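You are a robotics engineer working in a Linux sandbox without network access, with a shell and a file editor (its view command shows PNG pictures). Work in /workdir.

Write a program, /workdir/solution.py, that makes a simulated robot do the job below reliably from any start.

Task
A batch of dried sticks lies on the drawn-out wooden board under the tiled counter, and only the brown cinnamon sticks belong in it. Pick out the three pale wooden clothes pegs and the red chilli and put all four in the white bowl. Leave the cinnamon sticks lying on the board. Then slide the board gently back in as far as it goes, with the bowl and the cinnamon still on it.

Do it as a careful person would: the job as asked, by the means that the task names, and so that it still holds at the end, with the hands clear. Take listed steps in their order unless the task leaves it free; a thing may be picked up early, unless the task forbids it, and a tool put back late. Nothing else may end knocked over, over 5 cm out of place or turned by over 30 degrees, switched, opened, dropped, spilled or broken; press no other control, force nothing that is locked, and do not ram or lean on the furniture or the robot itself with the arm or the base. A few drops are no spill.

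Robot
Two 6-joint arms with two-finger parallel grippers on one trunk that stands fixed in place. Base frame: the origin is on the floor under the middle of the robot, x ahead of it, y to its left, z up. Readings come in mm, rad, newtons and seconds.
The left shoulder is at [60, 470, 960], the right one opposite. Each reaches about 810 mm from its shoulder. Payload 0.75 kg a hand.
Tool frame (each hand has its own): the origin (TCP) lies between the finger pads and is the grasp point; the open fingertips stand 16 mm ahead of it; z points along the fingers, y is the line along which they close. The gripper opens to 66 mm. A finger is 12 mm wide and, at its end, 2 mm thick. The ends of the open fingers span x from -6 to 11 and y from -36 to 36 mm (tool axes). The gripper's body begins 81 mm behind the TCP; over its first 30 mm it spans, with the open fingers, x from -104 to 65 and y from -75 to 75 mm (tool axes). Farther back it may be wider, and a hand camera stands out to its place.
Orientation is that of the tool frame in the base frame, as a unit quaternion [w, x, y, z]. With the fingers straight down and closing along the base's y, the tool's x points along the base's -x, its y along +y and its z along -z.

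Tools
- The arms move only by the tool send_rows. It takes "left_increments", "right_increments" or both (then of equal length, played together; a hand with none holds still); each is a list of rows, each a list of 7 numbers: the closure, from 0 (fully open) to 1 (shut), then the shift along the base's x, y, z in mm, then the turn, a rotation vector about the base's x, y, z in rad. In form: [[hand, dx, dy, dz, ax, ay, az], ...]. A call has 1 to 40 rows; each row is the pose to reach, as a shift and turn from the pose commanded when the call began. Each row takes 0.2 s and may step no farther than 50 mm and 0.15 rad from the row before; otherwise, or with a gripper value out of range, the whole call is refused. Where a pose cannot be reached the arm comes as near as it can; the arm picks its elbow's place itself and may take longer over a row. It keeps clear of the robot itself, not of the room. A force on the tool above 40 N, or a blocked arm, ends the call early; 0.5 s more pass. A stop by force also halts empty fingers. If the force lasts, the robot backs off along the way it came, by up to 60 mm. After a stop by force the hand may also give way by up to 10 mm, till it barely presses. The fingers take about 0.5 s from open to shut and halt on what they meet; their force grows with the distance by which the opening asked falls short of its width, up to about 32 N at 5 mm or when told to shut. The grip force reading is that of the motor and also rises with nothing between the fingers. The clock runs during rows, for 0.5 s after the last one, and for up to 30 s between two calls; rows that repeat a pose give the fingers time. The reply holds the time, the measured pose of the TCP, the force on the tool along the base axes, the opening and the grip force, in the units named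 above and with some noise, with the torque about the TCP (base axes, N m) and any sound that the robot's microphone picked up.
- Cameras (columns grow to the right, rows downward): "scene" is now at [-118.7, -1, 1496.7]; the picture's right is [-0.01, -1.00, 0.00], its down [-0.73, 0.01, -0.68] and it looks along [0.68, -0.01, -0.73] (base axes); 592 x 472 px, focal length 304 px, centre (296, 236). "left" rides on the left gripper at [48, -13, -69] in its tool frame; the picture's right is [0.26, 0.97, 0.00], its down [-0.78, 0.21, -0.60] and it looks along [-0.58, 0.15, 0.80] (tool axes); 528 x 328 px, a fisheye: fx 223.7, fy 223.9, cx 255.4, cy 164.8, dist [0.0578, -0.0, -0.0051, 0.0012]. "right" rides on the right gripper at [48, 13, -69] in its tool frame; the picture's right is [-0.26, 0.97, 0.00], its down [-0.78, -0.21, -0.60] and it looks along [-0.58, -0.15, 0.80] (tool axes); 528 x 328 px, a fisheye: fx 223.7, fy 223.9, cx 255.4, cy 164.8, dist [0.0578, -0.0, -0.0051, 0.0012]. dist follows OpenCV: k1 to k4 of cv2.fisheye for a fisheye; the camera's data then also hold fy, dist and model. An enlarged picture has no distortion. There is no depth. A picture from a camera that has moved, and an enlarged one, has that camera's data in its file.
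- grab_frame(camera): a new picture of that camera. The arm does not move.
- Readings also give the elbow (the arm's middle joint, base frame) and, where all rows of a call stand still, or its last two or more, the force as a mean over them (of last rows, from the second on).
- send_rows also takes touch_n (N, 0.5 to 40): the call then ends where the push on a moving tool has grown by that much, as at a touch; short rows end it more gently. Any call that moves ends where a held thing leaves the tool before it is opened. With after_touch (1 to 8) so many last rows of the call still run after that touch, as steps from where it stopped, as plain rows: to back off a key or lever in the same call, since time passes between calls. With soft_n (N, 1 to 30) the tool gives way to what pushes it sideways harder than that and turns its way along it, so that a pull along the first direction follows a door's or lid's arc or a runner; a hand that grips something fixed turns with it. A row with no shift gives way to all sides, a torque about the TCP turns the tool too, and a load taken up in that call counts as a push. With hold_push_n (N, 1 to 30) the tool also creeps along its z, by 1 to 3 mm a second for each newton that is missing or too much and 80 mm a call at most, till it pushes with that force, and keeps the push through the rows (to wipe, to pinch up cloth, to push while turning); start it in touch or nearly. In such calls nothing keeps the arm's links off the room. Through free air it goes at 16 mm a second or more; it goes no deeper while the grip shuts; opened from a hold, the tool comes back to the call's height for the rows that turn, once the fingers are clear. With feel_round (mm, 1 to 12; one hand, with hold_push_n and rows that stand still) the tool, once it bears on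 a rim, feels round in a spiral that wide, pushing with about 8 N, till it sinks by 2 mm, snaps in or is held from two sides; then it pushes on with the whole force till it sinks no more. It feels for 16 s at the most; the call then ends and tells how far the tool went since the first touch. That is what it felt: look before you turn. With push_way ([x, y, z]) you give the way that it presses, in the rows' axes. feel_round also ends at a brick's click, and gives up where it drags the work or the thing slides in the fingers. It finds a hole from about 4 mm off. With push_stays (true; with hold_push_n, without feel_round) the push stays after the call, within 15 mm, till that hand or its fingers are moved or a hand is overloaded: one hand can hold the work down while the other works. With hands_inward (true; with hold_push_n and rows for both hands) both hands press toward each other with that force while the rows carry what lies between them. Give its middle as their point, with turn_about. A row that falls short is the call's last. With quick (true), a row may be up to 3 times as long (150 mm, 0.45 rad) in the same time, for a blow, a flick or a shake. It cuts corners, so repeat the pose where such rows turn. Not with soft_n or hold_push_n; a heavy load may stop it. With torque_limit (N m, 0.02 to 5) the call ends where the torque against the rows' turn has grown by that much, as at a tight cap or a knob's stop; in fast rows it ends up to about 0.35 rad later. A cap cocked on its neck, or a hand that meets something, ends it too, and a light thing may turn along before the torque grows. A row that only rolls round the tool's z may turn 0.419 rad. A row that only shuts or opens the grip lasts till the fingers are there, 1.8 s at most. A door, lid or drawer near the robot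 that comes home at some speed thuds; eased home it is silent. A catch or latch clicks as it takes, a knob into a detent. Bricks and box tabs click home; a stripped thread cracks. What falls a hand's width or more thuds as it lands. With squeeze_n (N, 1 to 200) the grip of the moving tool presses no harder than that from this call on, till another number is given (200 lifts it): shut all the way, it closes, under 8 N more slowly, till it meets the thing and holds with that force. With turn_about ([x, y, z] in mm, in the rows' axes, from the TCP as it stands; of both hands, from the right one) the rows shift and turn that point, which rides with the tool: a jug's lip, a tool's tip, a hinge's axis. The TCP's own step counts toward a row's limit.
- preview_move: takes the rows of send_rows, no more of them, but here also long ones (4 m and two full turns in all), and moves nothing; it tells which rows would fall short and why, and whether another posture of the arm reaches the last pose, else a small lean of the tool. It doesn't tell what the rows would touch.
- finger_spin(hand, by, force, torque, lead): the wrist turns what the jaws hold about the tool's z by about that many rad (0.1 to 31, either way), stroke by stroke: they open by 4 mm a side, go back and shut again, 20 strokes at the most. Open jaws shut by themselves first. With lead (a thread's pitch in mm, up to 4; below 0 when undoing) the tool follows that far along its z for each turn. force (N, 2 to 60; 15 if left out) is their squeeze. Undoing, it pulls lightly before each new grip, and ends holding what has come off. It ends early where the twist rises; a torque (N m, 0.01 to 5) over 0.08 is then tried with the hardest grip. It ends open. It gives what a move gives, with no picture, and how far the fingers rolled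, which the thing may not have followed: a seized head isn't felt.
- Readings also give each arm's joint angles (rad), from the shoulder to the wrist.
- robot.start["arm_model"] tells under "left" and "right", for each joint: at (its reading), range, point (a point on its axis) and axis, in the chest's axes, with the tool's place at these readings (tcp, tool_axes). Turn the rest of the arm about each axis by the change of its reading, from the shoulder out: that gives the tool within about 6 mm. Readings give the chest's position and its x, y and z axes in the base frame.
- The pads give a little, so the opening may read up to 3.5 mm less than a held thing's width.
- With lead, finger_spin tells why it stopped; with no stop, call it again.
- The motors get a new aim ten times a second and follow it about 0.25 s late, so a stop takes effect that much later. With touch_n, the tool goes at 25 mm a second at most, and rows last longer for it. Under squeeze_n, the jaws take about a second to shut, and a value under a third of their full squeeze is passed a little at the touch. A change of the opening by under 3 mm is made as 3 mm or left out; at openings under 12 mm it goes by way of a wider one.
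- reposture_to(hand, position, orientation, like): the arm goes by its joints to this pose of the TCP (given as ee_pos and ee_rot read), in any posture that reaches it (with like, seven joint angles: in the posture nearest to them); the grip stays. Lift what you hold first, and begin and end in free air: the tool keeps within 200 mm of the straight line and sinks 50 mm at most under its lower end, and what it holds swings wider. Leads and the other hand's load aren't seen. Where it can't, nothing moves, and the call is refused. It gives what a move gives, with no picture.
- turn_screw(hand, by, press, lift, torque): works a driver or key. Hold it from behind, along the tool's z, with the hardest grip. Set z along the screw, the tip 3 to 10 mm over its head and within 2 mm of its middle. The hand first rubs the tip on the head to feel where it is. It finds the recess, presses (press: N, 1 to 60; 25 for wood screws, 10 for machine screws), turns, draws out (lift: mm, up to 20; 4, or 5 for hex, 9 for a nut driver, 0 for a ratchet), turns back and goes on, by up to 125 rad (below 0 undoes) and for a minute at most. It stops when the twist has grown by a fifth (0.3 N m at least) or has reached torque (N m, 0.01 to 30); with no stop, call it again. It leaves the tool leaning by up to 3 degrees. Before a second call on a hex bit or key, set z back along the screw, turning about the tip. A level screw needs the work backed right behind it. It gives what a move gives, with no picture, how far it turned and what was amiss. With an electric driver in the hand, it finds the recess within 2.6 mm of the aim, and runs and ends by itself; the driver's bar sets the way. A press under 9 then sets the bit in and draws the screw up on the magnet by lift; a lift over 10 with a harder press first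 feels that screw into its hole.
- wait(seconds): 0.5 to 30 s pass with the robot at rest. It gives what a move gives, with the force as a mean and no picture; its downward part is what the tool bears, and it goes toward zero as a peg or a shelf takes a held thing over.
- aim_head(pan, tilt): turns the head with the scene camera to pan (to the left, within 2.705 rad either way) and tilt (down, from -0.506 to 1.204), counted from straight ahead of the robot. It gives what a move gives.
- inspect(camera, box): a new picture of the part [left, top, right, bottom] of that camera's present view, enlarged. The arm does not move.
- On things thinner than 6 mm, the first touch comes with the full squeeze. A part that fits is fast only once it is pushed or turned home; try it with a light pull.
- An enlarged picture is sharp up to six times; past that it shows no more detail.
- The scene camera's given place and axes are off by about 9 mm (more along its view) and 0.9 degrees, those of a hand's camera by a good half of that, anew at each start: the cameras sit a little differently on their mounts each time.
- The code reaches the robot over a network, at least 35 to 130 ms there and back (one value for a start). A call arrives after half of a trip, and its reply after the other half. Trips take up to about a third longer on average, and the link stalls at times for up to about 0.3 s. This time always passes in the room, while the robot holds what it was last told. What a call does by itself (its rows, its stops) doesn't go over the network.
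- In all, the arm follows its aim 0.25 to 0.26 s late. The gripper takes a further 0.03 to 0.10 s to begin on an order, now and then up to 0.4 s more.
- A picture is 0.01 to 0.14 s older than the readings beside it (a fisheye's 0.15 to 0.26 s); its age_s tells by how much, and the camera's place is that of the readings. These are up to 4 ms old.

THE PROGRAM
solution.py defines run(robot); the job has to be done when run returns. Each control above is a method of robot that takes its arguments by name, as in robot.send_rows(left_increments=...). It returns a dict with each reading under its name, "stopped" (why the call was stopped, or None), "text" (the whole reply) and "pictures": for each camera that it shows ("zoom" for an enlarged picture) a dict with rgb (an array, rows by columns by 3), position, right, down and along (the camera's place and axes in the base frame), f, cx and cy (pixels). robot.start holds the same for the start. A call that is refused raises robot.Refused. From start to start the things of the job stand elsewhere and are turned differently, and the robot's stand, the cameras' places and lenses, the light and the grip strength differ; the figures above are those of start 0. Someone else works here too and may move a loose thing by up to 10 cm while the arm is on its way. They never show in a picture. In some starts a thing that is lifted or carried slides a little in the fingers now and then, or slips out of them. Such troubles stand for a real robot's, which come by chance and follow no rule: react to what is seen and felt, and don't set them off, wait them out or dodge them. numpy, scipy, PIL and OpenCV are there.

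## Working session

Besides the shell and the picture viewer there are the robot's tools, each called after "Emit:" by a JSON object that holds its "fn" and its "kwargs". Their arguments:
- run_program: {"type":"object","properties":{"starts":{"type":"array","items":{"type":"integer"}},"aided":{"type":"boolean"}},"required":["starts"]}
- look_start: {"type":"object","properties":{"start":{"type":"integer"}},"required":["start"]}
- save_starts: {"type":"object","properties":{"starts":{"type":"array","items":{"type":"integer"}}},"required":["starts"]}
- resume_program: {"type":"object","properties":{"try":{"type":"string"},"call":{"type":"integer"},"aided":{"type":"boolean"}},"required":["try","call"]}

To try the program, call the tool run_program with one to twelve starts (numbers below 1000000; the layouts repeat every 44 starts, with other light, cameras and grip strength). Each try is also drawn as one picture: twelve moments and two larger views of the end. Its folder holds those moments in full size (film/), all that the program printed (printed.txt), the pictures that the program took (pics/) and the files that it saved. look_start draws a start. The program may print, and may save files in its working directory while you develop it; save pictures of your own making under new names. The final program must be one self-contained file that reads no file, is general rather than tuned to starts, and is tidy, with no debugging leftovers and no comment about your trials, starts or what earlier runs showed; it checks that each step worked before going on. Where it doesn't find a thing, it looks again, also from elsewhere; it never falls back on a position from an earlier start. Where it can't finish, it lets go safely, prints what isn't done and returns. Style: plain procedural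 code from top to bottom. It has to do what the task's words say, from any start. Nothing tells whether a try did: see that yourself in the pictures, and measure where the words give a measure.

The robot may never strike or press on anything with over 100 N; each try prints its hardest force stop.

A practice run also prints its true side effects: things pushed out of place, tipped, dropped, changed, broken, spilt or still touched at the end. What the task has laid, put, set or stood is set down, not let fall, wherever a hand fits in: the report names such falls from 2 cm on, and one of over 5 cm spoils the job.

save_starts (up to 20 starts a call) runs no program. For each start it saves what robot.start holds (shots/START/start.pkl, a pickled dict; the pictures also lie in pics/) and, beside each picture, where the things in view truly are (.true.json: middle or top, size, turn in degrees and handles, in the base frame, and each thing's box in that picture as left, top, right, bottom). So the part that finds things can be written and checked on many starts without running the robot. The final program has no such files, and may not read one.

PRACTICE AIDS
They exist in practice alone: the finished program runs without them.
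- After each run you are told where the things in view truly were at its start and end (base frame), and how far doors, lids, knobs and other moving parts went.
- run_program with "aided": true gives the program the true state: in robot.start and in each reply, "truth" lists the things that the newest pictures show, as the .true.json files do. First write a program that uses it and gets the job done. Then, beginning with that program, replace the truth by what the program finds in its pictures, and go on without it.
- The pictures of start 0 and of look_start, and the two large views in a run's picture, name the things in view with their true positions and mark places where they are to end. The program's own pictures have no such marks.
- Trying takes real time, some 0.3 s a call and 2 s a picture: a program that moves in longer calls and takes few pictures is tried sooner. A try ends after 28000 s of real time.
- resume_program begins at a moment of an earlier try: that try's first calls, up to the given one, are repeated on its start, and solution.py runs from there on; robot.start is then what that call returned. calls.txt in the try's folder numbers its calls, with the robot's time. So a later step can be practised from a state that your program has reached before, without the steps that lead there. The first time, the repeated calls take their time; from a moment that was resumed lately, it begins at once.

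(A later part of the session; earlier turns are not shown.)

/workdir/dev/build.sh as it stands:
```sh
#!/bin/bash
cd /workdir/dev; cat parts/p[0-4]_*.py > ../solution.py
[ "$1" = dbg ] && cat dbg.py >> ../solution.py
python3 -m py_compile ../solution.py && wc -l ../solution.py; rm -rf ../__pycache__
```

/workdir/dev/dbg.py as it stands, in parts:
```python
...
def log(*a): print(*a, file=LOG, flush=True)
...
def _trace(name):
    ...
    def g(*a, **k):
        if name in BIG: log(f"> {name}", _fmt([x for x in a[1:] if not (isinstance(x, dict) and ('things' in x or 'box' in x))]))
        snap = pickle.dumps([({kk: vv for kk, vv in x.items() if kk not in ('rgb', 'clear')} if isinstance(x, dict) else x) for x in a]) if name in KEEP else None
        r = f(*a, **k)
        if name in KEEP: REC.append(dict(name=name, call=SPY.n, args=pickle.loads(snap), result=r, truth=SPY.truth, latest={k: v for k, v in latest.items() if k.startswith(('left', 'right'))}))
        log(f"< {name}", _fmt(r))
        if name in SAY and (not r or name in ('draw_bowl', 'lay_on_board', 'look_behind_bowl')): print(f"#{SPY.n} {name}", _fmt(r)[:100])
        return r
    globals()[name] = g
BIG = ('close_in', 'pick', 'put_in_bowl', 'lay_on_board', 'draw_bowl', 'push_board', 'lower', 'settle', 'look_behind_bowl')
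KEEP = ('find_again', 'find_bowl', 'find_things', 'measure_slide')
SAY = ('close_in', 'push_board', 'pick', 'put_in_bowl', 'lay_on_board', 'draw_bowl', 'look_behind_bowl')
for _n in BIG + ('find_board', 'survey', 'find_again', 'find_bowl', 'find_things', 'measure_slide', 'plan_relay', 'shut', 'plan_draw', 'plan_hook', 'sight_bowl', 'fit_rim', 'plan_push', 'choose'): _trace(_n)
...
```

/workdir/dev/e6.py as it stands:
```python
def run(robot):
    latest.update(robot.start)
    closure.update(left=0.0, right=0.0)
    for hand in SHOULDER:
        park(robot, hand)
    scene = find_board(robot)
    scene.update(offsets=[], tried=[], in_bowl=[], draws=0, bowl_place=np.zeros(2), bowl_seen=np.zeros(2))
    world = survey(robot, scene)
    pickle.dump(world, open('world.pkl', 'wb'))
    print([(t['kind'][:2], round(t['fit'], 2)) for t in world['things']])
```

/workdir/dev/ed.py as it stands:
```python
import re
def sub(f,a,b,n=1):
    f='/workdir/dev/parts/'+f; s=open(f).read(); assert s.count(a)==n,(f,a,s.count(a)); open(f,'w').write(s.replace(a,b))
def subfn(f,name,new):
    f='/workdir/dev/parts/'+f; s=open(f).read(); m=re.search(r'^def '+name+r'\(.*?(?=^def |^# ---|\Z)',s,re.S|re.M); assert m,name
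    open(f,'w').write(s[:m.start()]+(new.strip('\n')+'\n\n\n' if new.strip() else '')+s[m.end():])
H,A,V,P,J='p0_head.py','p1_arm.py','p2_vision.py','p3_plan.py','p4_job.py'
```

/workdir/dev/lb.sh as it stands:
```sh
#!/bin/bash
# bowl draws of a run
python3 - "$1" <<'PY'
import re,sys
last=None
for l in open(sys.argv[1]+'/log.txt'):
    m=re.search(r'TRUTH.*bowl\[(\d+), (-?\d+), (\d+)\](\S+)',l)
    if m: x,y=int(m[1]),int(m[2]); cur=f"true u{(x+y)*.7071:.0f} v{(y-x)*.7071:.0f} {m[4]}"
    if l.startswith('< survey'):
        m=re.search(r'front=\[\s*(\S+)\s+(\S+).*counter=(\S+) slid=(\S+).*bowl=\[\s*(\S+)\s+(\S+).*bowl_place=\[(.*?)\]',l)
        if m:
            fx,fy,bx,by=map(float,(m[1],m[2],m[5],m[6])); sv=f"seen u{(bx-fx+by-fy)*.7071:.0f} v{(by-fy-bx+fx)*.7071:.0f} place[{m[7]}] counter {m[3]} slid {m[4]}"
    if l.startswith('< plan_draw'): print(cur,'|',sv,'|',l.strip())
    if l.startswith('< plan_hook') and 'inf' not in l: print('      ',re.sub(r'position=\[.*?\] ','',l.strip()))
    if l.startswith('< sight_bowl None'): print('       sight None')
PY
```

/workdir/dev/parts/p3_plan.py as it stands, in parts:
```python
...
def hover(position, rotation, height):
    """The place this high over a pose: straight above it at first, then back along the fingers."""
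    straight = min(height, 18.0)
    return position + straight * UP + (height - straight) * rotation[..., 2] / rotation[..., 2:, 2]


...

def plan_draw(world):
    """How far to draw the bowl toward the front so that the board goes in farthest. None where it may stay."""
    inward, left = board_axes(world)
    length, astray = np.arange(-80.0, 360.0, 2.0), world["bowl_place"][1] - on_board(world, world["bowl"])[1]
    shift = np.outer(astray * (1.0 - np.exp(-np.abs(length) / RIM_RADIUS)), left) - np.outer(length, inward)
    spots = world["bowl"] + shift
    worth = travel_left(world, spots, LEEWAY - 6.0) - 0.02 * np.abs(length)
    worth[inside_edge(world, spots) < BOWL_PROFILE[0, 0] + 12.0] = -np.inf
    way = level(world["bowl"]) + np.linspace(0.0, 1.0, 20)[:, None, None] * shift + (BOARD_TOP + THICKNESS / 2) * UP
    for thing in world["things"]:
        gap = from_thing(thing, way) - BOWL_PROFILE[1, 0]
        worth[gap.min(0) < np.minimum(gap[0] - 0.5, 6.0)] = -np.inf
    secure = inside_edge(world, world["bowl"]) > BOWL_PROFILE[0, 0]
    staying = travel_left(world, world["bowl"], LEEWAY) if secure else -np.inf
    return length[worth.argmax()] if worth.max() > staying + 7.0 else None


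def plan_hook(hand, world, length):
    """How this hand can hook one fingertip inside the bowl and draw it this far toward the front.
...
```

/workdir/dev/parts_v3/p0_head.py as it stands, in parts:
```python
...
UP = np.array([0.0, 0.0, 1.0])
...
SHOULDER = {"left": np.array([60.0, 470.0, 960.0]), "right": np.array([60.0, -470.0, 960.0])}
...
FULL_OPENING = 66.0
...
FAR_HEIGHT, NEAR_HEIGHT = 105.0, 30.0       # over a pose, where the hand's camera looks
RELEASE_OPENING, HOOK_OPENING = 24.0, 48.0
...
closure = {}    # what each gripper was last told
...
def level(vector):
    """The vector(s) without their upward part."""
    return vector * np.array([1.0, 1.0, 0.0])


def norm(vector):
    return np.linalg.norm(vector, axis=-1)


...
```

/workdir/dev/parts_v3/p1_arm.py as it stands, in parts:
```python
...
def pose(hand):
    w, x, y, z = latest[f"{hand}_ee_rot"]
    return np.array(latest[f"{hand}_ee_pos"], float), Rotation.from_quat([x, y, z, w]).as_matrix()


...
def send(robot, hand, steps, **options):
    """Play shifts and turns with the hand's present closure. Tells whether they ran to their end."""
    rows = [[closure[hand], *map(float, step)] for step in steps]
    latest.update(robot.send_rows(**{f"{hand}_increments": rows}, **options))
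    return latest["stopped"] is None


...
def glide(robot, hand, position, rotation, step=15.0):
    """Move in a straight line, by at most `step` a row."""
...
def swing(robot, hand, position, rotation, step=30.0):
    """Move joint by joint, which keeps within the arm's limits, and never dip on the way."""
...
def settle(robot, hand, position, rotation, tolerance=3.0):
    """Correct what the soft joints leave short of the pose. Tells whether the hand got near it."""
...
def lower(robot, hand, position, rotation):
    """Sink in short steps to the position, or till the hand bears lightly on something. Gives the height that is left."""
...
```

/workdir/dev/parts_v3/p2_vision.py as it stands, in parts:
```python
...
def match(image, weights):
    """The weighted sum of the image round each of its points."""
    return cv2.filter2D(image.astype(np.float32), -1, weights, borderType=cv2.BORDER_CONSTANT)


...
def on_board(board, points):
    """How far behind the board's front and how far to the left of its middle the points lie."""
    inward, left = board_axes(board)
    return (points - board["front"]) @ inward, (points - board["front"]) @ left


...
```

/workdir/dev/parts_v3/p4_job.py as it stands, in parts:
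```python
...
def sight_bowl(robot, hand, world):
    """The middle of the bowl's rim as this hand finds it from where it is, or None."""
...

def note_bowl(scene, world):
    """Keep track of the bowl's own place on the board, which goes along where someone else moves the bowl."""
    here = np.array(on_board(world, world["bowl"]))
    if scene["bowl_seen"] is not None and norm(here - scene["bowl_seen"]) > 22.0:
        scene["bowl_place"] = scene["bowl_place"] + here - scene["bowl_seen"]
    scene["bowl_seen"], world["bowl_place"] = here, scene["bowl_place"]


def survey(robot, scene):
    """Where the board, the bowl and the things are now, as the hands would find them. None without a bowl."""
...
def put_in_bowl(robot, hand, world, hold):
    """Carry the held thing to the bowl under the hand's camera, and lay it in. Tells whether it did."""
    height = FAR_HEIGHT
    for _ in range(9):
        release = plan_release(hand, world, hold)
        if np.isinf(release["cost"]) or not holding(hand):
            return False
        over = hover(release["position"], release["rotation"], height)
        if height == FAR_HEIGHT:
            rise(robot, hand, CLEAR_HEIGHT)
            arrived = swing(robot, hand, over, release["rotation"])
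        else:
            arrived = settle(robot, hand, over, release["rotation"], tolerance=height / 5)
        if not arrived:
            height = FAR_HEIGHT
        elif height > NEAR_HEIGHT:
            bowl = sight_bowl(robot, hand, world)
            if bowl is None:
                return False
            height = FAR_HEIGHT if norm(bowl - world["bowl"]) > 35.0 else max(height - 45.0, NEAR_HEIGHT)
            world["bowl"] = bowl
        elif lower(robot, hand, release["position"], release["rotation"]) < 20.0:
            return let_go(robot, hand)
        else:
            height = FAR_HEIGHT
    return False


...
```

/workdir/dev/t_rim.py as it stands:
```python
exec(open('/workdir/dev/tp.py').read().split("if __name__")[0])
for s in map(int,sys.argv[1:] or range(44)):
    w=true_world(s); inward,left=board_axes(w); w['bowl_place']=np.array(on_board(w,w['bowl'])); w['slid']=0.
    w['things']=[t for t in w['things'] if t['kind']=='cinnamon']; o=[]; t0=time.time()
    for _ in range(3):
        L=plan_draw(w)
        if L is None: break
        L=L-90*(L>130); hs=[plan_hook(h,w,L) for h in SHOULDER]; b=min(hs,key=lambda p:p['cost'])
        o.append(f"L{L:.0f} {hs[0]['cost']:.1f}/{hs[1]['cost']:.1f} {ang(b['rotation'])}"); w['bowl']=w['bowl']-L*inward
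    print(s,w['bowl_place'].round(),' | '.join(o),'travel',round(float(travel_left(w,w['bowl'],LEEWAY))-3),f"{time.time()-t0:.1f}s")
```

```bash
cd /workdir/dev; python3 - <<'EOF'
from ed import *
subfn(J,'note_bowl','''
def note_bowl(scene, world):
    """Keep track of the bowl's own place on the board, which goes along where someone else moves the bowl."""
    here = np.array(on_board(world, world["bowl"]))
    if scene["bowl_seen"] is not None and norm(here - scene["bowl_seen"]) > 22.0:
        scene["bowl_place"] = scene["bowl_place"] + here - scene["bowl_seen"]
    scene["bowl_seen"], world["bowl_place"] = here, scene["bowl_place"]
''')
subfn(J,'draw_bowl','''
def hook_bowl(robot, world, hook):
    """Reach into the bowl under the hand's camera and pull. Tells whether the hand got as far as the bowl."""
    hand, position, rotation, shift = (hook[key] for key in ("hand", "position", "rotation", "shift"))
    closure[hand] = 1.0 - HOOK_OPENING / FULL_OPENING
    if not swing(robot, hand, hover(position, rotation, 90.0), rotation):
        return False
    for height, doubt in ((55.0, 35.0), (36.0, 22.0)):
        bowl = sight_bowl(robot, hand, world)
        if bowl is None or norm(level(bowl - world["bowl"])) > doubt:
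            return False
        position, world["bowl"] = position + bowl - world["bowl"], bowl
        if not settle(robot, hand, hover(position, rotation, height), rotation, tolerance=height / 7):
            return False
    if lower(robot, hand, position, rotation) < 8.0:
        send(robot, hand, [[0.0, 0.0, 12.0, 0.0, 0.0, 0.0]])    # takes up the play of the joints
        for share in np.linspace(0.0, 1.0, int(norm(shift) / 20.0) + 2)[1:]:
            if not glide(robot, hand, position + share * shift, rotation, step=7.0):
                break
        glide(robot, hand, pose(hand)[0] + 6.0 * UP - 12.0 * shift / norm(shift), rotation, step=7.0)
    return True


def draw_bowl(robot, scene, world):
    """Where the bowl would stop the board early, draw it forward on the board. Tells whether that was tried."""
    length = plan_draw(world, 3.0 + 1.5 * scene["draws"])
    if length is None or scene["draws"] >= 9:
        return False
    # A long way is gone in two draws, so that the second can straighten the bowl.
    length -= 90.0 * (length > 130.0)
    way, depth = np.sign(length), scene["bowl_seen"][0]
    hooks = [plan_hook(hand, world, length + way * scene["lost"].get((hand, way), 0.0)) for hand in SHOULDER]
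    hook = min(hooks, key=lambda plan: plan["cost"] - 2.0 * ((plan["hand"], way) in scene["lost"]))
    if np.isinf(hook["cost"]):
        return False
    scene["draws"] += 1
    if hook_bowl(robot, world, hook):
        scene["bowl_seen"] = None
        if survey(robot, scene) is not None:
            # What a hand loses of the way is much the same each time, unless its finger has slipped out.
            lost = way * (scene["bowl_seen"][0] - depth + length)
            if lost < 22.0:
                scene["lost"][hook["hand"], way] = scene["lost"].get((hook["hand"], way), 0.0) + 0.8 * lost
    return True
''')
sub(J,'''            height = FAR_HEIGHT if norm(bowl - world["bowl"]) > 35.0 else max(height - 45.0, NEAR_HEIGHT)
            world["bowl"] = bowl
''','''            miss, world["bowl"] = norm(bowl - world["bowl"]), bowl
            if miss > 35.0:
                height = FAR_HEIGHT
            elif miss < 12.0 or height == FAR_HEIGHT:
                height = max(height - 45.0, NEAR_HEIGHT)
''')
sub(J,"    for _ in range(9):\n        release","    for _ in range(12):\n        release")
sub(J,"in_bowl=[], draws=0,","in_bowl=[], draws=0, lost={},")
sub(P,'''def plan_draw(world):
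    """How far to draw the bowl toward the front so that the board goes in farthest. None where it may stay."""''','''def plan_draw(world, gain):
    """How far to draw the bowl toward the front so that the board goes in farthest. None unless that gains so much."""''')
sub(P,"staying + 7.0 else None","staying + gain else None")
EOF
sed -i "s/'draw_bowl', 'push_board', 'lower'/'draw_bowl', 'hook_bowl', 'push_board', 'lower'/; s/SAY = ('close_in', 'push_board',/SAY = ('close_in', 'hook_bowl',/; s/name in ('draw_bowl', 'lay_on_board', 'look_behind_bowl')/name in ('lay_on_board', 'look_behind_bowl')/; s/'lay_on_board', 'draw_bowl', 'look_behind_bowl')\$/'lay_on_board', 'look_behind_bowl')/" dbg.py; tail -14 dbg.py; sed -i 's/L=plan_draw(w)/L=plan_draw(w,4)/' t_rim.py; sed -i 's/draws=0,/draws=0, lost={},/' e6.py
```

```text
        return r
    globals()[name] = g
BIG = ('close_in', 'pick', 'put_in_bowl', 'lay_on_board', 'draw_bowl', 'hook_bowl', 'push_board', 'lower', 'settle', 'look_behind_bowl')
KEEP = ('find_again', 'find_bowl', 'find_things', 'measure_slide')
SAY = ('close_in', 'hook_bowl', 'pick', 'put_in_bowl', 'lay_on_board', 'look_behind_bowl')
for _n in BIG + ('find_board', 'survey', 'find_again', 'find_bowl', 'find_things', 'measure_slide', 'plan_relay', 'shut', 'plan_draw', 'plan_hook', 'sight_bowl', 'fit_rim', 'plan_push', 'choose'): _trace(_n)
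_run = run
def run(robot):
    global SPY
    SPY = Spy(robot); t0 = time.time()
    try: _run(SPY)
    except Exception: traceback.print_exc(); print(traceback.format_exc()[-900:])
    print('calls', SPY.n, 'clock', latest['clock'], 'real', round(time.time() - t0))
    pickle.dump(dict(rec=REC, calls=CALLS), open('rec.pkl', 'wb'))
```

```bash
cd /workdir/dev; python3 - <<'EOF'
from ed import *
subfn(J,'draw_bowl','''
def draw_bowl(robot, scene, world):
    """Where the bowl would stop the board early, draw it forward on the board. Tells whether that was tried."""
    length = plan_draw(world, 3.0 + 1.5 * scene["draws"])
    if length is None or scene["draws"] >= 9:
        return False
    # A long way is gone in two draws, so that the second can straighten the bowl.
    length -= 90.0 * (length > 130.0)
    hook = min((plan_hook(hand, world, length) for hand in SHOULDER), key=lambda plan: plan["cost"])
    if np.isinf(hook["cost"]):
        return False
    scene["draws"] += 1
    way, goal = np.sign(length), scene["bowl_seen"][0] - length
    allowance = scene["allowance"].get((hook["hand"], way), 0.0)
    hook["shift"] *= 1.0 + allowance / norm(hook["shift"])
    if hook_bowl(robot, world, hook):
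        scene["bowl_seen"] = None
        lost = way * (scene["bowl_seen"][0] - goal) if survey(robot, scene) else np.inf
        # A hand loses much the same part of the way each time, unless its finger has slipped out.
        if lost < 22.0:
            scene["allowance"][hook["hand"], way] = np.clip(allowance + 0.8 * lost, -8.0, 25.0)
    return True
''')
sub(J,"draws=0, lost={},","draws=0, allowance={},")
EOF
sed -i 's/lost={}/allowance={}/' e6.py; ./build.sh dbg
```

```text
1248 ../solution.py
```

Emit:
{"fn": "run_program", "kwargs": {"starts": [45,46,47,48,50,52,54,55,58,62,111,76], "aided": true}}

```text
start 45: the program ran to its end; ended at 345 s after 231 calls; force stops 0; side effects: none; picture: runs/023_start45/film.png
truly, at the start (base frame, mm): dried chilli middle [487.0, 46.0, 806.0], turned 46.0 degrees; soup bowl middle [615.0, -48.0, 830.0], turned 54.0 degrees; dolly peg middle [501.0, 117.0, 805.0], turned -38.0 degrees; dolly peg middle [593.0, 91.0, 805.0], turned 49.0 degrees; dolly peg middle [706.0, -169.0, 805.0], turned -45.0 degrees; pull-out board middle [763.0, 179.0, 786.0], slid to 200.0 (shut 0.0, open 200.0)
truly, at the end (base frame, mm): soup bowl middle [813.0, 129.0, 830.0], turned 57.0 degrees; dolly peg middle [805.0, 147.0, 825.0], turned -144.0 degrees; dolly peg middle [809.0, 132.0, 833.0], turned 35.0 degrees; dolly peg middle [810.0, 133.0, 822.0], turned 38.0 degrees; pull-out board middle [978.0, 394.0, 786.0], slid to -103.0 (shut 0.0, open 200.0)
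truly, parts that move: pull-out board slides from 0 (shut) to 200 (open) mm: 200 at the start, -103 to 200 on the way, -103 at the end
#119 lay_on_board None
Not done: the bowl keeps the board about 17 mm from its stop.
calls 231 clock 345.2 real 925

start 46: the program ran to its end; ended at 315 s after 221 calls; force stops 0; side effects: none; picture: runs/023_start46/film.png
truly, at the start (base frame, mm): dried chilli middle [386.0, 109.0, 806.0], turned -37.0 degrees; soup bowl middle [620.0, 111.0, 830.0], turned -45.0 degrees; dolly peg middle [443.0, 199.0, 805.0], turned -135.0 degrees; dolly peg middle [556.0, 260.0, 805.0], turned -45.0 degrees; dolly peg middle [600.0, -68.0, 805.0], turned -107.0 degrees; pull-out board middle [693.0, 179.0, 786.0], slid to 200.0 (shut 0.0, open 200.0)
truly, at the end (base frame, mm): dried chilli middle [652.0, 132.0, 811.0], turned -42.0 degrees; soup bowl middle [655.0, 137.0, 830.0], turned -55.0 degrees; dolly peg middle [652.0, 135.0, 823.0], turned -41.0 degrees; dolly peg middle [640.0, 130.0, 825.0], turned -43.0 degrees; dolly peg middle [658.0, 135.0, 833.0], turned -122.0 degrees; pull-out board middle [888.0, 374.0, 786.0], slid to -75.6 (shut 0.0, open 200.0)
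truly, parts that move: pull-out board slides from 0 (shut) to 200 (open) mm: 200 at the start, -75.6 to 200 on the way, -75.6 at the end
Not done: the bowl keeps the board about 43 mm from its stop.
calls 221 clock 315.0 real 818

start 47: the program ran to its end; ended at 304 s after 206 calls; force stops 0; side effects: none; picture: runs/023_start47/film.png
truly, at the start (base frame, mm): dried chilli middle [460.0, 78.0, 806.0], turned -137.0 degrees; soup bowl middle [558.0, -30.0, 830.0], turned 144.0 degrees; dolly peg middle [428.0, 114.0, 805.0], turned 21.0 degrees; dolly peg middle [554.0, 187.0, 805.0], turned -45.0 degrees; dolly peg middle [695.0, -170.0, 805.0], turned 140.0 degrees; pull-out board middle [728.0, 144.0, 786.0], slid to 200.0 (shut 0.0, open 200.0)
truly, at the end (base frame, mm): dried chilli middle [531.0, -56.0, 810.0], turned -137.0 degrees; soup bowl middle [530.0, -56.0, 830.0], turned 148.0 degrees; dolly peg middle [527.0, -52.0, 822.0], turned 40.0 degrees; dolly peg middle [535.0, -53.0, 833.0], turned -50.0 degrees; dolly peg middle [695.0, -170.0, 805.0], turned 140.0 degrees; pull-out board middle [728.0, 144.0, 786.0], slid to 199.5 (shut 0.0, open 200.0)
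truly, parts that move: pull-out board slides from 0 (shut) to 200 (open) mm: 200 at the start, 199.4 to 200 on the way, 199.5 at the end
#81 close_in None
#127 close_in None
#144 close_in None
#163 close_in None
#183 close_in None
Not done: a peg lies where no hand can take it, so the board stays out.
calls 206 clock 302.0 real 674

start 48: the program ran to its end; ended at 317 s after 225 calls; force stops 2, the hardest at 40 N; side effects: none; picture: runs/023_start48/film.png
truly, at the start (base frame, mm): dried chilli middle [452.0, 26.0, 806.0], turned 59.0 degrees; soup bowl middle [624.0, 45.0, 830.0], turned 37.0 degrees; dolly peg middle [550.0, 182.0, 805.0], turned -45.0 degrees; dolly peg middle [585.0, 218.0, 805.0], turned -45.0 degrees; dolly peg middle [670.0, -146.0, 805.0], turned -109.0 degrees; pull-out board middle [728.0, 144.0, 786.0], slid to 200.0 (shut 0.0, open 200.0)
truly, at the end (base frame, mm): dried chilli middle [654.0, 77.0, 810.0], turned 150.0 degrees; soup bowl middle [653.0, 78.0, 830.0], turned 45.0 degrees; dolly peg middle [654.0, 82.0, 823.0], turned -24.0 degrees; dolly peg middle [665.0, 94.0, 827.0], turned -30.0 degrees; dolly peg middle [657.0, 71.0, 832.0], turned -155.0 degrees; pull-out board middle [895.0, 311.0, 786.0], slid to -35.6 (shut 0.0, open 200.0)
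truly, parts that move: pull-out board slides from 0 (shut) to 200 (open) mm: 200 at the start, -35.6 to 200 on the way, -35.6 at the end
#35 stopped in row 5 (left hand): the force on the tool passed its limit at 40 N (the readings
#36 stopped in row 4 (left hand): the force on the tool passed its limit at 40 N (the readings
Not done: the bowl keeps the board about 84 mm from its stop.
calls 225 clock 317.1 real 744

start 50: the program ran to its end; ended at 263 s after 180 calls; force stops 0; side effects: none; picture: runs/023_start50/film.png
truly, at the start (base frame, mm): dried chilli middle [418.0, 23.0, 806.0], turned 150.0 degrees; soup bowl middle [605.0, 9.0, 830.0], turned 47.0 degrees; dolly peg middle [448.0, 178.0, 805.0], turned 59.0 degrees; dolly peg middle [461.0, 68.0, 805.0], turned -61.0 degrees; dolly peg middle [624.0, -158.0, 805.0], turned -49.0 degrees; pull-out board middle [693.0, 179.0, 786.0], slid to 200.0 (shut 0.0, open 200.0); cinnamon stick middle [669.0, -132.0, 804.0], turned -45.0 degrees; cinnamon stick middle [704.0, -96.0, 804.0], turned -45.0 degrees
truly, at the end (base frame, mm): dried chilli middle [728.0, 147.0, 810.0], turned 137.0 degrees; soup bowl middle [727.0, 148.0, 830.0], turned 52.0 degrees; dolly peg middle [727.0, 147.0, 822.0], turned 134.0 degrees; dolly peg middle [732.0, 155.0, 832.0], turned -44.0 degrees; dolly peg middle [733.0, 156.0, 842.0], turned 47.0 degrees; pull-out board middle [848.0, 335.0, 786.0], slid to -20.2 (shut 0.0, open 200.0)
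truly, parts that move: pull-out board slides from 0 (shut) to 200 (open) mm: 200 at the start, -20.2 to 200 on the way, -20.2 at the end
Not done: the bowl keeps the board about 102 mm from its stop.
calls 180 clock 263.4 real 636

start 52: the program ran to its end; ended at 286 s after 194 calls; force stops 0; side effects: none; picture: runs/023_start52/film.png
truly, at the start (base frame, mm): dried chilli middle [434.0, 101.0, 806.0], turned 22.0 degrees; soup bowl middle [540.0, -45.0, 830.0], turned 41.0 degrees; dolly peg middle [471.0, 153.0, 805.0], turned 124.0 degrees; dolly peg middle [528.0, 161.0, 805.0], turned -45.0 degrees; dolly peg middle [665.0, -185.0, 805.0], turned -141.0 degrees; pull-out board middle [728.0, 144.0, 786.0], slid to 200.0 (shut 0.0, open 200.0)
truly, at the end (base frame, mm): dried chilli middle [734.0, 141.0, 810.0], turned 33.0 degrees; soup bowl middle [733.0, 142.0, 830.0], turned 35.0 degrees; dolly peg middle [729.0, 152.0, 842.0], turned 125.0 degrees; dolly peg middle [733.0, 146.0, 833.0], turned -55.0 degrees; dolly peg middle [734.0, 141.0, 822.0], turned -145.0 degrees; pull-out board middle [947.0, 362.0, 786.0], slid to -109.0 (shut 0.0, open 200.0)
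truly, parts that move: pull-out board slides from 0 (shut) to 200 (open) mm: 200 at the start, -109 to 200 on the way, -109 at the end
Not done: the bowl keeps the board about 16 mm from its stop.
calls 194 clock 286.2 real 680

start 54: the program ran to its end; ended at 692 s after 342 calls; force stops 0; side effects: peg on the floor; picture: runs/023_start54/film.png
truly, at the start (base frame, mm): dried chilli middle [396.0, 37.0, 806.0], turned -17.0 degrees; soup bowl middle [619.0, 30.0, 830.0], turned -57.0 degrees; dolly peg middle [419.0, 127.0, 805.0], turned 113.0 degrees; dolly peg middle [471.0, 197.0, 805.0], turned -34.0 degrees; dolly peg middle [588.0, -152.0, 805.0], turned 93.0 degrees; pull-out board middle [693.0, 179.0, 786.0], slid to 200.0 (shut 0.0, open 200.0); cinnamon stick middle [671.0, -134.0, 804.0], turned -45.0 degrees; cinnamon stick middle [706.0, -98.0, 804.0], turned -45.0 degrees
truly, at the end (base frame, mm): dried chilli middle [641.0, 67.0, 810.0], turned -28.0 degrees; soup bowl middle [641.0, 65.0, 830.0], turned -48.0 degrees; dolly peg middle [642.0, 66.0, 833.0], turned 150.0 degrees; dolly peg middle [642.0, 66.0, 822.0], turned -28.0 degrees; dolly peg middle [363.0, -271.0, 5.0], turned 33.0 degrees; pull-out board middle [840.0, 326.0, 786.0], slid to -7.9 (shut 0.0, open 200.0)
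truly, parts that move: pull-out board slides from 0 (shut) to 200 (open) mm: 200 at the start, -7.9 to 200 on the way, -7.9 at the end
#131 stopped in row 9 (right hand): the held thing left the tool; the commanded pose is now the
#132 pick None
#137 look_behind_bowl [{kind=peg at=[576.6 183.8 806. ] yaw=1.41 fit=0.32 tried=[]}]
#139 close_in None
#144 look_behind_bowl [{kind=peg at=[574.  179.7 806. ] yaw=1.40 fit=0.33 tried=[left]}]
#146 close_in None
#154 look_behind_bowl [{kind=peg at=[445.9  68.3 806. ] yaw=-0.92 fit=0.43 tried=[]}, {kind=peg at=[438.7 200.3 806. ] yaw
#156 close_in None
#164 look_behind_bowl [{kind=peg at=[447.6  64.  806. ] yaw=-0.93 fit=0.41 tried=[left]}, {kind=peg at=[440.3 199.  806. ]
#166 close_in None
#174 look_behind_bowl [{kind=peg at=[447.7  64.2 806. ] yaw=-0.93 fit=0.44 tried=[left]}, {kind=peg at=[440.1 200.3 806. ]
#176 close_in None
#184 look_behind_bowl [{kind=peg at=[445.9  68.4 806. ] yaw=-0.92 fit=0.43 tried=[left]}, {kind=peg at=[440.5 199.2 806. ]
#186 close_in None
#194 look_behind_bowl [{kind=peg at=[440.3 199.  806. ] yaw=-0.84 fit=0.29 tried=[left]}, {kind=peg at=[524.3 116.2 806. ]
#196 close_in None
#204 look_behind_bowl [{kind=peg at=[525.7 118.  806. ] yaw=0.53 fit=0.29 tried=[left]}]
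#206 close_in None
#214 look_behind_bowl [{kind=peg at=[527.3 203.5 806. ] yaw=-1.02 fit=0.27 tried=[]}]
#216 close_in None
#224 look_behind_bowl []
#255 look_behind_bowl [{kind=peg at=[382.3   7.6 806. ] yaw=-0.94 fit=0.34 tried=[]}, {kind=peg at=[473.1  62.8 806. ] yaw
#257 close_in None
#265 look_behind_bowl [{kind=peg at=[382.3   7.7 806. ] yaw=-0.94 fit=0.44 tried=[left]}, {kind=peg at=[472.9  63.8 806. ]
#267 close_in None
#275 look_behind_bowl [{kind=peg at=[383.7   7.9 806. ] yaw=-0.95 fit=0.41 tried=[left]}, {kind=peg at=[473.2  63.8 806. ]
#277 close_in None
#285 look_behind_bowl [{kind=peg at=[382.6  12.  806. ] yaw=-0.92 fit=0.40 tried=[left]}, {kind=peg at=[447.4 172.8 806. ]
#287 close_in None
#295 look_behind_bowl [{kind=peg at=[382.4  10.6 806. ] yaw=-0.94 fit=0.37 tried=[left]}]
#298 close_in None
#307 look_behind_bowl []
Only 3 things were laid in the bowl, but no other peg or chilli is to be seen on the board.
Not done: the bowl keeps the board about 113 mm from its stop.
calls 342 clock 691.9 real 1647

start 55: the program ran to its end; ended at 274 s after 189 calls; force stops 0; side effects: none; picture: runs/023_start55/film.png
truly, at the start (base frame, mm): dried chilli middle [404.0, 52.0, 806.0], turned -22.0 degrees; soup bowl middle [547.0, -25.0, 830.0], turned 40.0 degrees; dolly peg middle [477.0, 90.0, 805.0], turned 58.0 degrees; dolly peg middle [514.0, 144.0, 805.0], turned -45.0 degrees; dolly peg middle [634.0, -184.0, 805.0], turned 74.0 degrees; pull-out board middle [728.0, 144.0, 786.0], slid to 200.0 (shut 0.0, open 200.0)
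truly, at the end (base frame, mm): dried chilli middle [727.0, 151.0, 810.0], turned 33.0 degrees; soup bowl middle [730.0, 145.0, 830.0], turned 30.0 degrees; dolly peg middle [729.0, 143.0, 832.0], turned 124.0 degrees; dolly peg middle [719.0, 154.0, 843.0], turned -53.0 degrees; dolly peg middle [727.0, 149.0, 822.0], turned 38.0 degrees; pull-out board middle [933.0, 349.0, 786.0], slid to -89.8 (shut 0.0, open 200.0)
truly, parts that move: pull-out board slides from 0 (shut) to 200 (open) mm: 200 at the start, -89.8 to 200 on the way, -89.8 at the end
Not done: the bowl keeps the board about 28 mm from its stop.
calls 189 clock 274.4 real 680

start 58: the program ran to its end; ended at 251 s after 175 calls; force stops 0; side effects: none; picture: runs/023_start58/film.png
truly, at the start (base frame, mm): dried chilli middle [402.0, 32.0, 806.0], turned 8.0 degrees; soup bowl middle [537.0, 94.0, 830.0], turned 142.0 degrees; dolly peg middle [358.0, 127.0, 805.0], turned -36.0 degrees; dolly peg middle [405.0, 183.0, 805.0], turned -52.0 degrees; dolly peg middle [685.0, -112.0, 805.0], turned -122.0 degrees; pull-out board middle [693.0, 179.0, 786.0], slid to 200.0 (shut 0.0, open 200.0); cinnamon stick middle [595.0, -58.0, 804.0], turned -45.0 degrees
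truly, at the end (base frame, mm): dried chilli middle [666.0, 205.0, 810.0], turned -56.0 degrees; soup bowl middle [667.0, 205.0, 830.0], turned 125.0 degrees; dolly peg middle [663.0, 210.0, 833.0], turned -54.0 degrees; dolly peg middle [665.0, 204.0, 822.0], turned -54.0 degrees; dolly peg middle [657.0, 203.0, 842.0], turned -114.0 degrees; pull-out board middle [837.0, 324.0, 786.0], slid to -3.9 (shut 0.0, open 200.0)
truly, parts that move: pull-out board slides from 0 (shut) to 200 (open) mm: 200 at the start, -3.9 to 200 on the way, -3.9 at the end
Not done: the bowl keeps the board about 115 mm from its stop.
calls 175 clock 251.4 real 601

start 62: the program ran to its end; ended at 335 s after 208 calls; force stops 0; side effects: none; picture: runs/023_start62/film.png
truly, at the start (base frame, mm): dried chilli middle [516.0, 161.0, 806.0], turned 130.0 degrees; soup bowl middle [605.0, 25.0, 830.0], turned -45.0 degrees; dolly peg middle [414.0, 45.0, 805.0], turned 11.0 degrees; dolly peg middle [495.0, 122.0, 805.0], turned 149.0 degrees; dolly peg middle [556.0, -109.0, 805.0], turned 116.0 degrees; pull-out board middle [728.0, 144.0, 786.0], slid to 200.0 (shut 0.0, open 200.0)
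truly, at the end (base frame, mm): dried chilli middle [728.0, 146.0, 810.0], turned 136.0 degrees; soup bowl middle [727.0, 147.0, 830.0], turned -44.0 degrees; dolly peg middle [727.0, 145.0, 822.0], turned -44.0 degrees; dolly peg middle [722.0, 151.0, 833.0], turned 143.0 degrees; dolly peg middle [718.0, 158.0, 844.0], turned -39.0 degrees; pull-out board middle [850.0, 266.0, 786.0], slid to 27.5 (shut 0.0, open 200.0)
truly, parts that move: pull-out board slides from 0 (shut) to 200 (open) mm: 200 at the start, 27.5 to 200 on the way, 27.5 at the end
#100 close_in None
#110 close_in None
#139 lay_on_board None
Not done: the bowl keeps the board about 148 mm from its stop.
calls 208 clock 334.8 real 848

start 111: the program ran to its end; ended at 321 s after 211 calls; force stops 0; side effects: none; picture: runs/023_start111/film.png
truly, at the start (base frame, mm): dried chilli middle [437.0, 40.0, 806.0], turned -45.0 degrees; soup bowl middle [560.0, -20.0, 830.0], turned -45.0 degrees; dolly peg middle [461.0, 93.0, 805.0], turned -45.0 degrees; dolly peg middle [625.0, 93.0, 805.0], turned 145.0 degrees; dolly peg middle [654.0, -138.0, 805.0], turned -50.0 degrees; pull-out board middle [763.0, 179.0, 786.0], slid to 200.0 (shut 0.0, open 200.0); cinnamon stick middle [673.0, -119.0, 804.0], turned -45.0 degrees
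truly, at the end (base frame, mm): dried chilli middle [758.0, 187.0, 810.0], turned 45.0 degrees; soup bowl middle [758.0, 185.0, 830.0], turned -45.0 degrees; dolly peg middle [759.0, 186.0, 822.0], turned -52.0 degrees; dolly peg middle [750.0, 178.0, 824.0], turned 128.0 degrees; dolly peg middle [760.0, 188.0, 833.0], turned 43.0 degrees; pull-out board middle [989.0, 405.0, 786.0], slid to -118.9 (shut 0.0, open 200.0)
truly, parts that move: pull-out board slides from 0 (shut) to 200 (open) mm: 200 at the start, -118.9 to 200 on the way, -118.9 at the end
#8 close_in None
#74 close_in None
calls 211 clock 320.9 real 852

start 76: the program ran to its end; ended at 375 s after 247 calls; force stops 0; side effects: none; picture: runs/023_start76/film.png
truly, at the start (base frame, mm): dried chilli middle [449.0, -23.0, 806.0], turned 9.0 degrees; soup bowl middle [612.0, 24.0, 830.0], turned 123.0 degrees; dolly peg middle [442.0, 81.0, 805.0], turned 123.0 degrees; dolly peg middle [535.0, 167.0, 805.0], turned -45.0 degrees; dolly peg middle [615.0, -164.0, 805.0], turned -125.0 degrees; pull-out board middle [728.0, 144.0, 786.0], slid to 200.0 (shut 0.0, open 200.0)
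truly, at the end (base frame, mm): dried chilli middle [631.0, 62.0, 810.0], turned -34.0 degrees; soup bowl middle [634.0, 63.0, 830.0], turned 130.0 degrees; dolly peg middle [634.0, 75.0, 819.0], turned 146.0 degrees; dolly peg middle [634.0, 60.0, 822.0], turned -34.0 degrees; dolly peg middle [636.0, 55.0, 833.0], turned -138.0 degrees; pull-out board middle [877.0, 293.0, 786.0], slid to -10.4 (shut 0.0, open 200.0)
truly, parts that move: pull-out board slides from 0 (shut) to 200 (open) mm: 200 at the start, -10.4 to 200 on the way, -10.4 at the end
#8 close_in None
#16 close_in None
Not done: the bowl keeps the board about 110 mm from its stop.
calls 247 clock 374.6 real 886
```

```bash
cd /workdir; cat > dev/lv.sh <<'EOF'
#!/bin/bash
# lv.sh RUNDIR FROM TO [truth pattern] : log between two call numbers
awk -v a=$2 -v b=$3 '{ if (match($0,/^   #[0-9]+ /)) n=substr($0,5,RLENGTH-5)+0 } n>=a && n<=b {print}' $1/log.txt | grep -v "^< find_things\|^< survey\|^< measure\|^< settle\|^> settle\|^< fit_rim\|^< find_bowl\|grab_frame\|inspect" | sed -e 's/stops so far.*//' -e 's/  */ /g' | awk '/TRUTH/{ if ($0==last) next; last=$0 } {print}' | cut -c1-${W:-230}
EOF
chmod +x dev/lv.sh; dev/lv.sh runs/023_start54 115 136
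```

```text
 #115 t178 r n19 d[ 341.2 230.4 -194.7] a[ 27.5 -26. 92.8] -> [ 588.2 -212.8 915. ] F[-27. -7.8 -1.5] op46.1 g0.0 
 TRUTH chilli[558, -18, 810]-27.0 bowl[558, -20, 830]-48.0 peg[559, -19, 833]150.0T1 peg[559, -20, 822]-28.0 peg[588, -152, 805]93.0 board[693, 179, 786]200.0 stick[671, -134, 804]-45.0 stick[706, -98, 804]-45.0
< find_again {kind=peg at=[ 582.2 -163.7 806. ] yaw=-1.48 fit=0.52}
 #117 t180 r n4 d[ -2.5 12. -38.9] a[ 0.7 -1.7 -0.7] -> [ 587.8 -199.7 879.4] F[ 2.9 -0.2 4.5] op46.1 g0.1 
< find_again {kind=peg at=[ 580.2 -171.7 806. ] yaw=-1.48 fit=0.63}
 #119 t182 r n4 d[ -6.1 11.1 -33.3] a[-0.5 0.6 -0.4] -> [ 580.9 -188.1 847.9] F[-0.3 -0.5 4.5] op46.1 g0.1 
< find_again {kind=peg at=[ 577.4 -162.7 806. ] yaw=-1.45 fit=0.60}
 #121 t183 r n2 d[-1.5 8.5 -1.8] a[-0.3 0.3 1.2] -> [ 577.8 -180.3 841.3] F[-24.7 -8.7 1.1] op46.1 g0.0 
< find_again {kind=peg at=[ 578.6 -169.7 806. ] yaw=-1.47 fit=0.57}
< close_in {hand=right position=[ 579.6 -178.6 816.1] rotation=(96, 34, 0) opening=46.00 offset=0.00 cost=0.12}
> pick [{kind=peg at=[ 578.6 -169.7 806. ] yaw=-1.47 fit=0.58 tried=[]}, {hand=right position=[ 579.6 -178.6 816.1] rotation=(96, 34, 0) opening=46.00 offset=0.00 cost=0.12}]
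> lower [right, [ 579.6 -178.6 802.1], (96, 34, 0)]
 #123 t185 r n4 d[ 1.8 1.7 -12. ] a[ 0.3 -0.3 -0.6] -> [ 581.1 -178.6 831.5] F[7.5 1.1 4.8] op46.1 g0.0 
 #124 t186 r n3 d[ -1.5 -0. -11.8] a[-0.3 0.2 0.3] -> [ 579.5 -178.6 821.1] F[-1.7 -1.9 4.6] op46.1 g0.1 
 #125 t187 r n3 d[ 0.1 -0. -7.6] a[ 0.2 -0.1 -0. ] -> [ 579.6 -178.8 812.8] F[-3.6 -1.9 4.4] op46.1 g0.0 
 #126 t188 r n2 d[-0. 0.2 -4.3] a[ 0.3 -0.1 -0.1] -> [ 580.4 -177.3 810. ] F[5.7 1.5 5.1] op46.1 g0.0 
 #127 t189 r n2 d[-0.8 -1.3 -4. ] a[-0.2 0.4 -0.1] -> [ 580.3 -177.3 809.4] F[4.3 1.4 6.7] op45.8 g0.1 
 #128 t190 r n2 d[-0.7 -1.3 -4. ] a[-0.5 0.2 -0.1] -> [ 580.7 -177.2 809.1] F[16.8 5.3 11.1] op45.2 g0.1 
 #129 t191 r n1 d[0. 0. 7.1] a[0. 0. 0.] -> [ 580.4 -177.2 809.2] F[17.7 5.8 5.5] op45.8 g0.1 
< lower 7.14
 #130 t194 r n7 d[0. 0. 0.] a[0. 0. 0.] -> [ 580. -180.2 809.1] F[-4. -2. 5.8] op11.0 g19.7 
< shut 11.00
 #131 t197 r n10 d[-22.4 -12.5 128.1] a[0. 0. 0.] -> [ 556. -190.7 902.1] F[6.9 1.7 1.3] op0.0 g25.5 stopped in row 9 (right hand): the held thing left the tool; the commanded pose is now the measured one heard: thud, thud stopped
 #132 t198 r n4 d[-6.1 -3.5 35.2] a[0. 0. 0.] -> [ 548. -193.3 919.5] F[-0.3 1. -7.1] op0.0 g25.9 
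< pick None
 #133 t203 r n19 d[-298. -246.7 190.5] a[-30.7 21.2 -91.9] -> [ 257.7 -438. 1138.5] F[10.3 2.9 6.7] op0.0 g25.6 
 TRUTH chilli[558, -18, 810]-27.0 bowl[558, -20, 830]-48.0 peg[559, -19, 833]150.0T1 peg[559, -20, 822]-28.0 peg[363, -271, 5]33.0T179 board[693, 179, 786]200.0
> look_behind_bowl []
 #135 t209 l n19 d[ 282.6 -377.3 -158. ] a[-10.5 -21.8 -39.6] -> [535.2 63.8 982.4] F[-21.8 18.8 -5.4] op66.1 g0.0 
 TRUTH chilli[558, -18, 810]-27.0 bowl[558, -20, 830]-48.0 peg[559, -19, 833]150.0T1 peg[559, -20, 822]-28.0 peg[363, -271, 5]33.0T179 board[693, 179, 786]200.0 stick[706, -98, 804]-45.0 stick[671, -134, 804]-45.0
```

```bash
cd /workdir; dev/lv.sh runs/023_start47 120 206 | grep -v "^ #.* [lr] n"; grep TRUTH runs/023_start45/log.txt | grep chilli | tail -1 | cut -c1-200
```

```text
 TRUTH chilli[560, -29, 810]-141.0 bowl[558, -30, 830]144.0 peg[555, -26, 822]36.0 peg[563, -27, 834]-51.0T34 peg[696, -170, 805]140.0 board[728, 144, 786]199.4 stick[732, -60, 804]-45.0 stick[767, -25, 804]-45.0
< find_again {kind=peg at=[ 697.1 -176.8 806. ] yaw=-0.69 fit=0.58}
< find_again {kind=peg at=[ 681.4 -161.7 806. ] yaw=-0.67 fit=0.52}
< find_again {kind=peg at=[ 696.5 -175.6 806. ] yaw=-0.68 fit=0.73}
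< close_in None
 TRUTH chilli[560, -29, 810]-141.0 bowl[558, -30, 830]144.0 peg[555, -26, 822]36.0 peg[563, -27, 834]-51.0T34 peg[696, -170, 805]140.0 board[728, 144, 786]199.4
< choose [16.09, {kind=peg at=[ 697.1 -174.1 806. ] yaw=-0.70 fit=0.73 tried=[right]}, {hand=right position=[ 694. -179.4 817.9] rotation=(-16, 45, 8) opening=46.00 offset=10.80 cost=3.94}, True]
> close_in [{kind=peg at=[ 697.1 -174.1 806. ] yaw=-0.70 fit=0.73 tried=[right]}, {hand=right position=[ 694. -179.4 817.9] rotation=(-16, 45, 8) opening=46.00 offset=10.80 cost=3.94}]
 TRUTH chilli[560, -29, 810]-141.0 bowl[558, -30, 830]144.0 peg[555, -26, 822]36.0 peg[563, -27, 834]-51.0T34 peg[696, -170, 805]140.0 board[728, 144, 786]199.4 stick[732, -60, 804]-45.0 stick[767, -25, 804]-45.0
< find_again {kind=peg at=[ 696. -176.1 806. ] yaw=-0.68 fit=0.76}
< find_again {kind=peg at=[ 697.1 -176. 806. ] yaw=-0.68 fit=0.73}
< find_again {kind=peg at=[ 685. -165.1 806. ] yaw=-0.69 fit=0.56}
< find_again {kind=peg at=[ 697.8 -176.3 806. ] yaw=-0.69 fit=0.69}
< find_again {kind=peg at=[ 684.6 -164.5 806. ] yaw=-0.69 fit=0.54}
< find_again {kind=peg at=[ 697.5 -175.6 806. ] yaw=-0.69 fit=0.67}
< close_in None
 TRUTH chilli[560, -29, 810]-141.0 bowl[558, -30, 830]144.0 peg[555, -26, 822]36.0 peg[563, -27, 834]-51.0T34 peg[696, -170, 805]140.0 board[728, 144, 786]199.4
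< choose [22.09, {kind=peg at=[ 697. -174.9 806. ] yaw=-0.70 fit=0.73 tried=[right, right]}, {hand=right position=[ 694. -180.2 817.9] rotation=(-16, 45, 8) opening=46.00 offset=10.80 cost=3.94}, True]
> close_in [{kind=peg at=[ 697. -174.9 806. ] yaw=-0.70 fit=0.73 tried=[right, right]}, {hand=right position=[ 694. -180.2 817.9] rotation=(-16, 45, 8) opening=46.00 offset=10.80 cost=3.94}]
 TRUTH chilli[560, -29, 810]-141.0 bowl[558, -30, 830]144.0 peg[555, -26, 822]36.0 peg[563, -27, 834]-51.0T34 peg[696, -170, 805]140.0 board[728, 144, 786]199.4 stick[732, -60, 804]-45.0 stick[767, -25, 804]-45.0
< find_again {kind=peg at=[ 695.9 -175.9 806. ] yaw=-0.68 fit=0.73}
< find_again {kind=peg at=[ 697.8 -176.2 806. ] yaw=-0.69 fit=0.71}
< find_again {kind=peg at=[ 684.7 -165.4 806. ] yaw=-0.69 fit=0.55}
< find_again {kind=peg at=[ 697.6 -175.5 806. ] yaw=-0.68 fit=0.69}
< find_again {kind=peg at=[ 684.5 -165.6 806. ] yaw=-0.70 fit=0.56}
< find_again {kind=peg at=[ 697.5 -175.7 806. ] yaw=-0.68 fit=0.69}
< close_in None
 TRUTH chilli[560, -29, 810]-141.0 bowl[558, -30, 830]144.0 peg[555, -26, 822]36.0 peg[563, -27, 834]-51.0T34 peg[696, -170, 805]140.0 board[728, 144, 786]199.4
< choose [32.06, {kind=peg at=[ 697.1 -175.4 806. ] yaw=-0.70 fit=0.73 tried=[right, right, right]}, {hand=right position=[ 694. -180.7 817.9] rotation=(-16, 45, 8) opening=46.00 offset=10.80 cost=3.90}, True]
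> close_in [{kind=peg at=[ 697.1 -175.4 806. ] yaw=-0.70 fit=0.73 tried=[right, right, right]}, {hand=right position=[ 694. -180.7 817.9] rotation=(-16, 45, 8) opening=46.00 offset=10.80 cost=3.90}]
 TRUTH chilli[560, -29, 810]-141.0 bowl[558, -30, 830]144.0 peg[555, -26, 822]36.0 peg[563, -27, 834]-51.0T34 peg[696, -170, 805]140.0 board[728, 144, 786]199.4 stick[732, -60, 804]-45.0 stick[767, -25, 804]-45.0
< find_again {kind=peg at=[ 695.2 -174.4 806. ] yaw=-0.68 fit=0.76}
< find_again {kind=peg at=[ 696.3 -175.3 806. ] yaw=-0.68 fit=0.72}
< find_again {kind=peg at=[ 684. -163.6 806. ] yaw=-0.69 fit=0.55}
< find_again {kind=peg at=[ 696.8 -175.8 806. ] yaw=-0.68 fit=0.69}
< find_again {kind=peg at=[ 688.7 -168. 806. ] yaw=-0.70 fit=0.59}
< find_again {kind=peg at=[ 693.7 -176. 806. ] yaw=-0.68 fit=0.66}
< close_in None
 TRUTH chilli[560, -29, 810]-141.0 bowl[558, -30, 830]144.0 peg[555, -26, 822]36.0 peg[563, -27, 834]-51.0T34 peg[696, -170, 805]140.0 board[728, 144, 786]199.4
< choose [inf, {kind=peg at=[ 696. -175.3 806. ] yaw=-0.70 fit=0.73 tried=[right, right, right, right]}, {hand=left position=[ 674.3 -157.1 816.7] rotation=(-40, -15, 0) opening=46.00 offset=-32.40 cost=inf}, True]
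> draw_bowl []
< plan_draw 40.00
< plan_hook {hand=left position=[497. -64.4 851.9] rotation=(-76, 42, 7) shift=[-37.9 -37. -0. ] cost=1.69}
< plan_hook {hand=right position=[505.6 -86.6 856. ] rotation=(-46, 0, 7) shift=[-37.9 -37. -0. ] cost=0.63}
> hook_bowl [{hand=right position=[505.6 -86.6 856. ] rotation=(-46, 0, 7) shift=[-37.9 -37. -0. ] cost=0.63}]
 TRUTH chilli[560, -29, 810]-141.0 bowl[558, -30, 830]144.0 peg[555, -26, 822]36.0 peg[563, -27, 834]-51.0T34 peg[696, -170, 805]140.0 board[728, 144, 786]199.4 stick[732, -60, 804]-45.0 stick[767, -25, 804]-45.0
< sight_bowl [553.6 -32.6 863. ]
< sight_bowl [554.2 -32.8 863. ]
> lower [right, [501.4 -84.4 857.9], (-46, 0, 7)]
< lower -1.63
< hook_bowl True
 TRUTH chilli[531, -56, 810]-137.0 bowl[530, -56, 830]148.0 peg[527, -52, 822]40.0T1 peg[535, -53, 833]-50.0T33 peg[695, -170, 805]140.0 board[728, 144, 786]199.5
< draw_bowl True
< choose [inf, {kind=peg at=[ 693.8 -173.8 806. ] yaw=-0.69 fit=0.72 tried=[right, right, right, right]}, {hand=left position=[ 672. -155.7 816.7] rotation=(-40, -15, 0) opening=46.00 offset=-32.40 cost=inf}, True]
> draw_bowl []
< plan_draw None
< draw_bowl False
      TRUTH chilli[809, 137, 810]34.0 bowl[813, 129, 830]57.0 peg[805, 147, 825]-144.0T56 peg[809, 132, 833]35.0T1 peg[810, 133, 822]38.0 board[978, 394, 786]-103.0
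```

```bash
cd /workdir; dev/lb.sh runs/023_start62; grep "^< find_things" runs/023_start62/log.txt | tail -1; grep TRUTH runs/023_start62/log.txt | grep stick | tail -1; dev/lv.sh runs/023_start62 95 112 | grep -v "^ #.* [lr] n"
```

```text
true u445 v-410 -43.0 | seen u213 v-5 place[212.7  -1.4] counter 466.33 slid 0.00 | < plan_draw None
true u447 v-410 -44.0 | seen u213 v-5 place[212.7  -1.4] counter 465.33 slid 1.00 | < plan_draw None
< find_things [{kind=cinnamon at=[814.9  49.8 806. ] yaw=-0.79 fit=0.79}, {kind=cinnamon at=[853.9  81.1 806. ] yaw=-0.77 fit=0.48}]
      TRUTH chilli[728, 146, 810]136.0 bowl[727, 147, 830]-44.0 peg[727, 145, 822]-44.0 peg[722, 151, 833]143.0T1 peg[718, 158, 844]-39.0 board[850, 266, 786]27.6 stick[840, 48, 804]-45.0 stick[875, 83, 804]-45.0
 TRUTH chilli[606, 25, 810]137.0 bowl[605, 25, 830]-43.0 peg[605, 24, 822]-43.0 peg[600, 30, 833]143.0T1 peg[556, -109, 805]116.0 board[728, 144, 786]200.0 stick[718, -74, 804]-45.0 stick[753, -39, 804]-45.0
< find_again {kind=peg at=[ 536.4 -120.3 806. ] yaw=-1.13 fit=0.59}
< find_again {kind=peg at=[ 547.8 -111.2 806. ] yaw=-1.18 fit=0.45}
< find_again {kind=peg at=[ 557.6 -131.1 806. ] yaw=-1.14 fit=0.23}
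< close_in None
 TRUTH chilli[606, 25, 810]137.0 bowl[605, 25, 830]-43.0 peg[605, 24, 822]-43.0 peg[600, 30, 833]143.0T1 peg[556, -109, 805]116.0 board[728, 144, 786]200.0
< choose [20.47, {kind=peg at=[ 547.7 -114.2 806. ] yaw=-1.19 fit=0.62 tried=[left]}, {hand=left position=[529.2 -87.2 813.8] rotation=(-33, 52, 0) opening=46.00 offset=-21.60 cost=7.99}, True]
> close_in [{kind=peg at=[ 547.7 -114.2 806. ] yaw=-1.19 fit=0.62 tried=[left]}, {hand=left position=[529.2 -87.2 813.8] rotation=(-33, 52, 0) opening=46.00 offset=-21.60 cost=7.99}]
 TRUTH chilli[606, 25, 810]137.0 bowl[605, 25, 830]-43.0 peg[605, 24, 822]-43.0 peg[600, 30, 833]143.0T1 peg[556, -109, 805]116.0 board[728, 144, 786]200.0 stick[718, -74, 804]-45.0 stick[753, -39, 804]-45.0
< find_again {kind=peg at=[ 534.4 -116.3 806. ] yaw=-1.14 fit=0.58}
< find_again {kind=peg at=[ 552.4 -107.3 806. ] yaw=-1.04 fit=0.45}
< find_again {kind=peg at=[ 563.3 -125.4 806. ] yaw=-1.03 fit=0.13}
< close_in None
```

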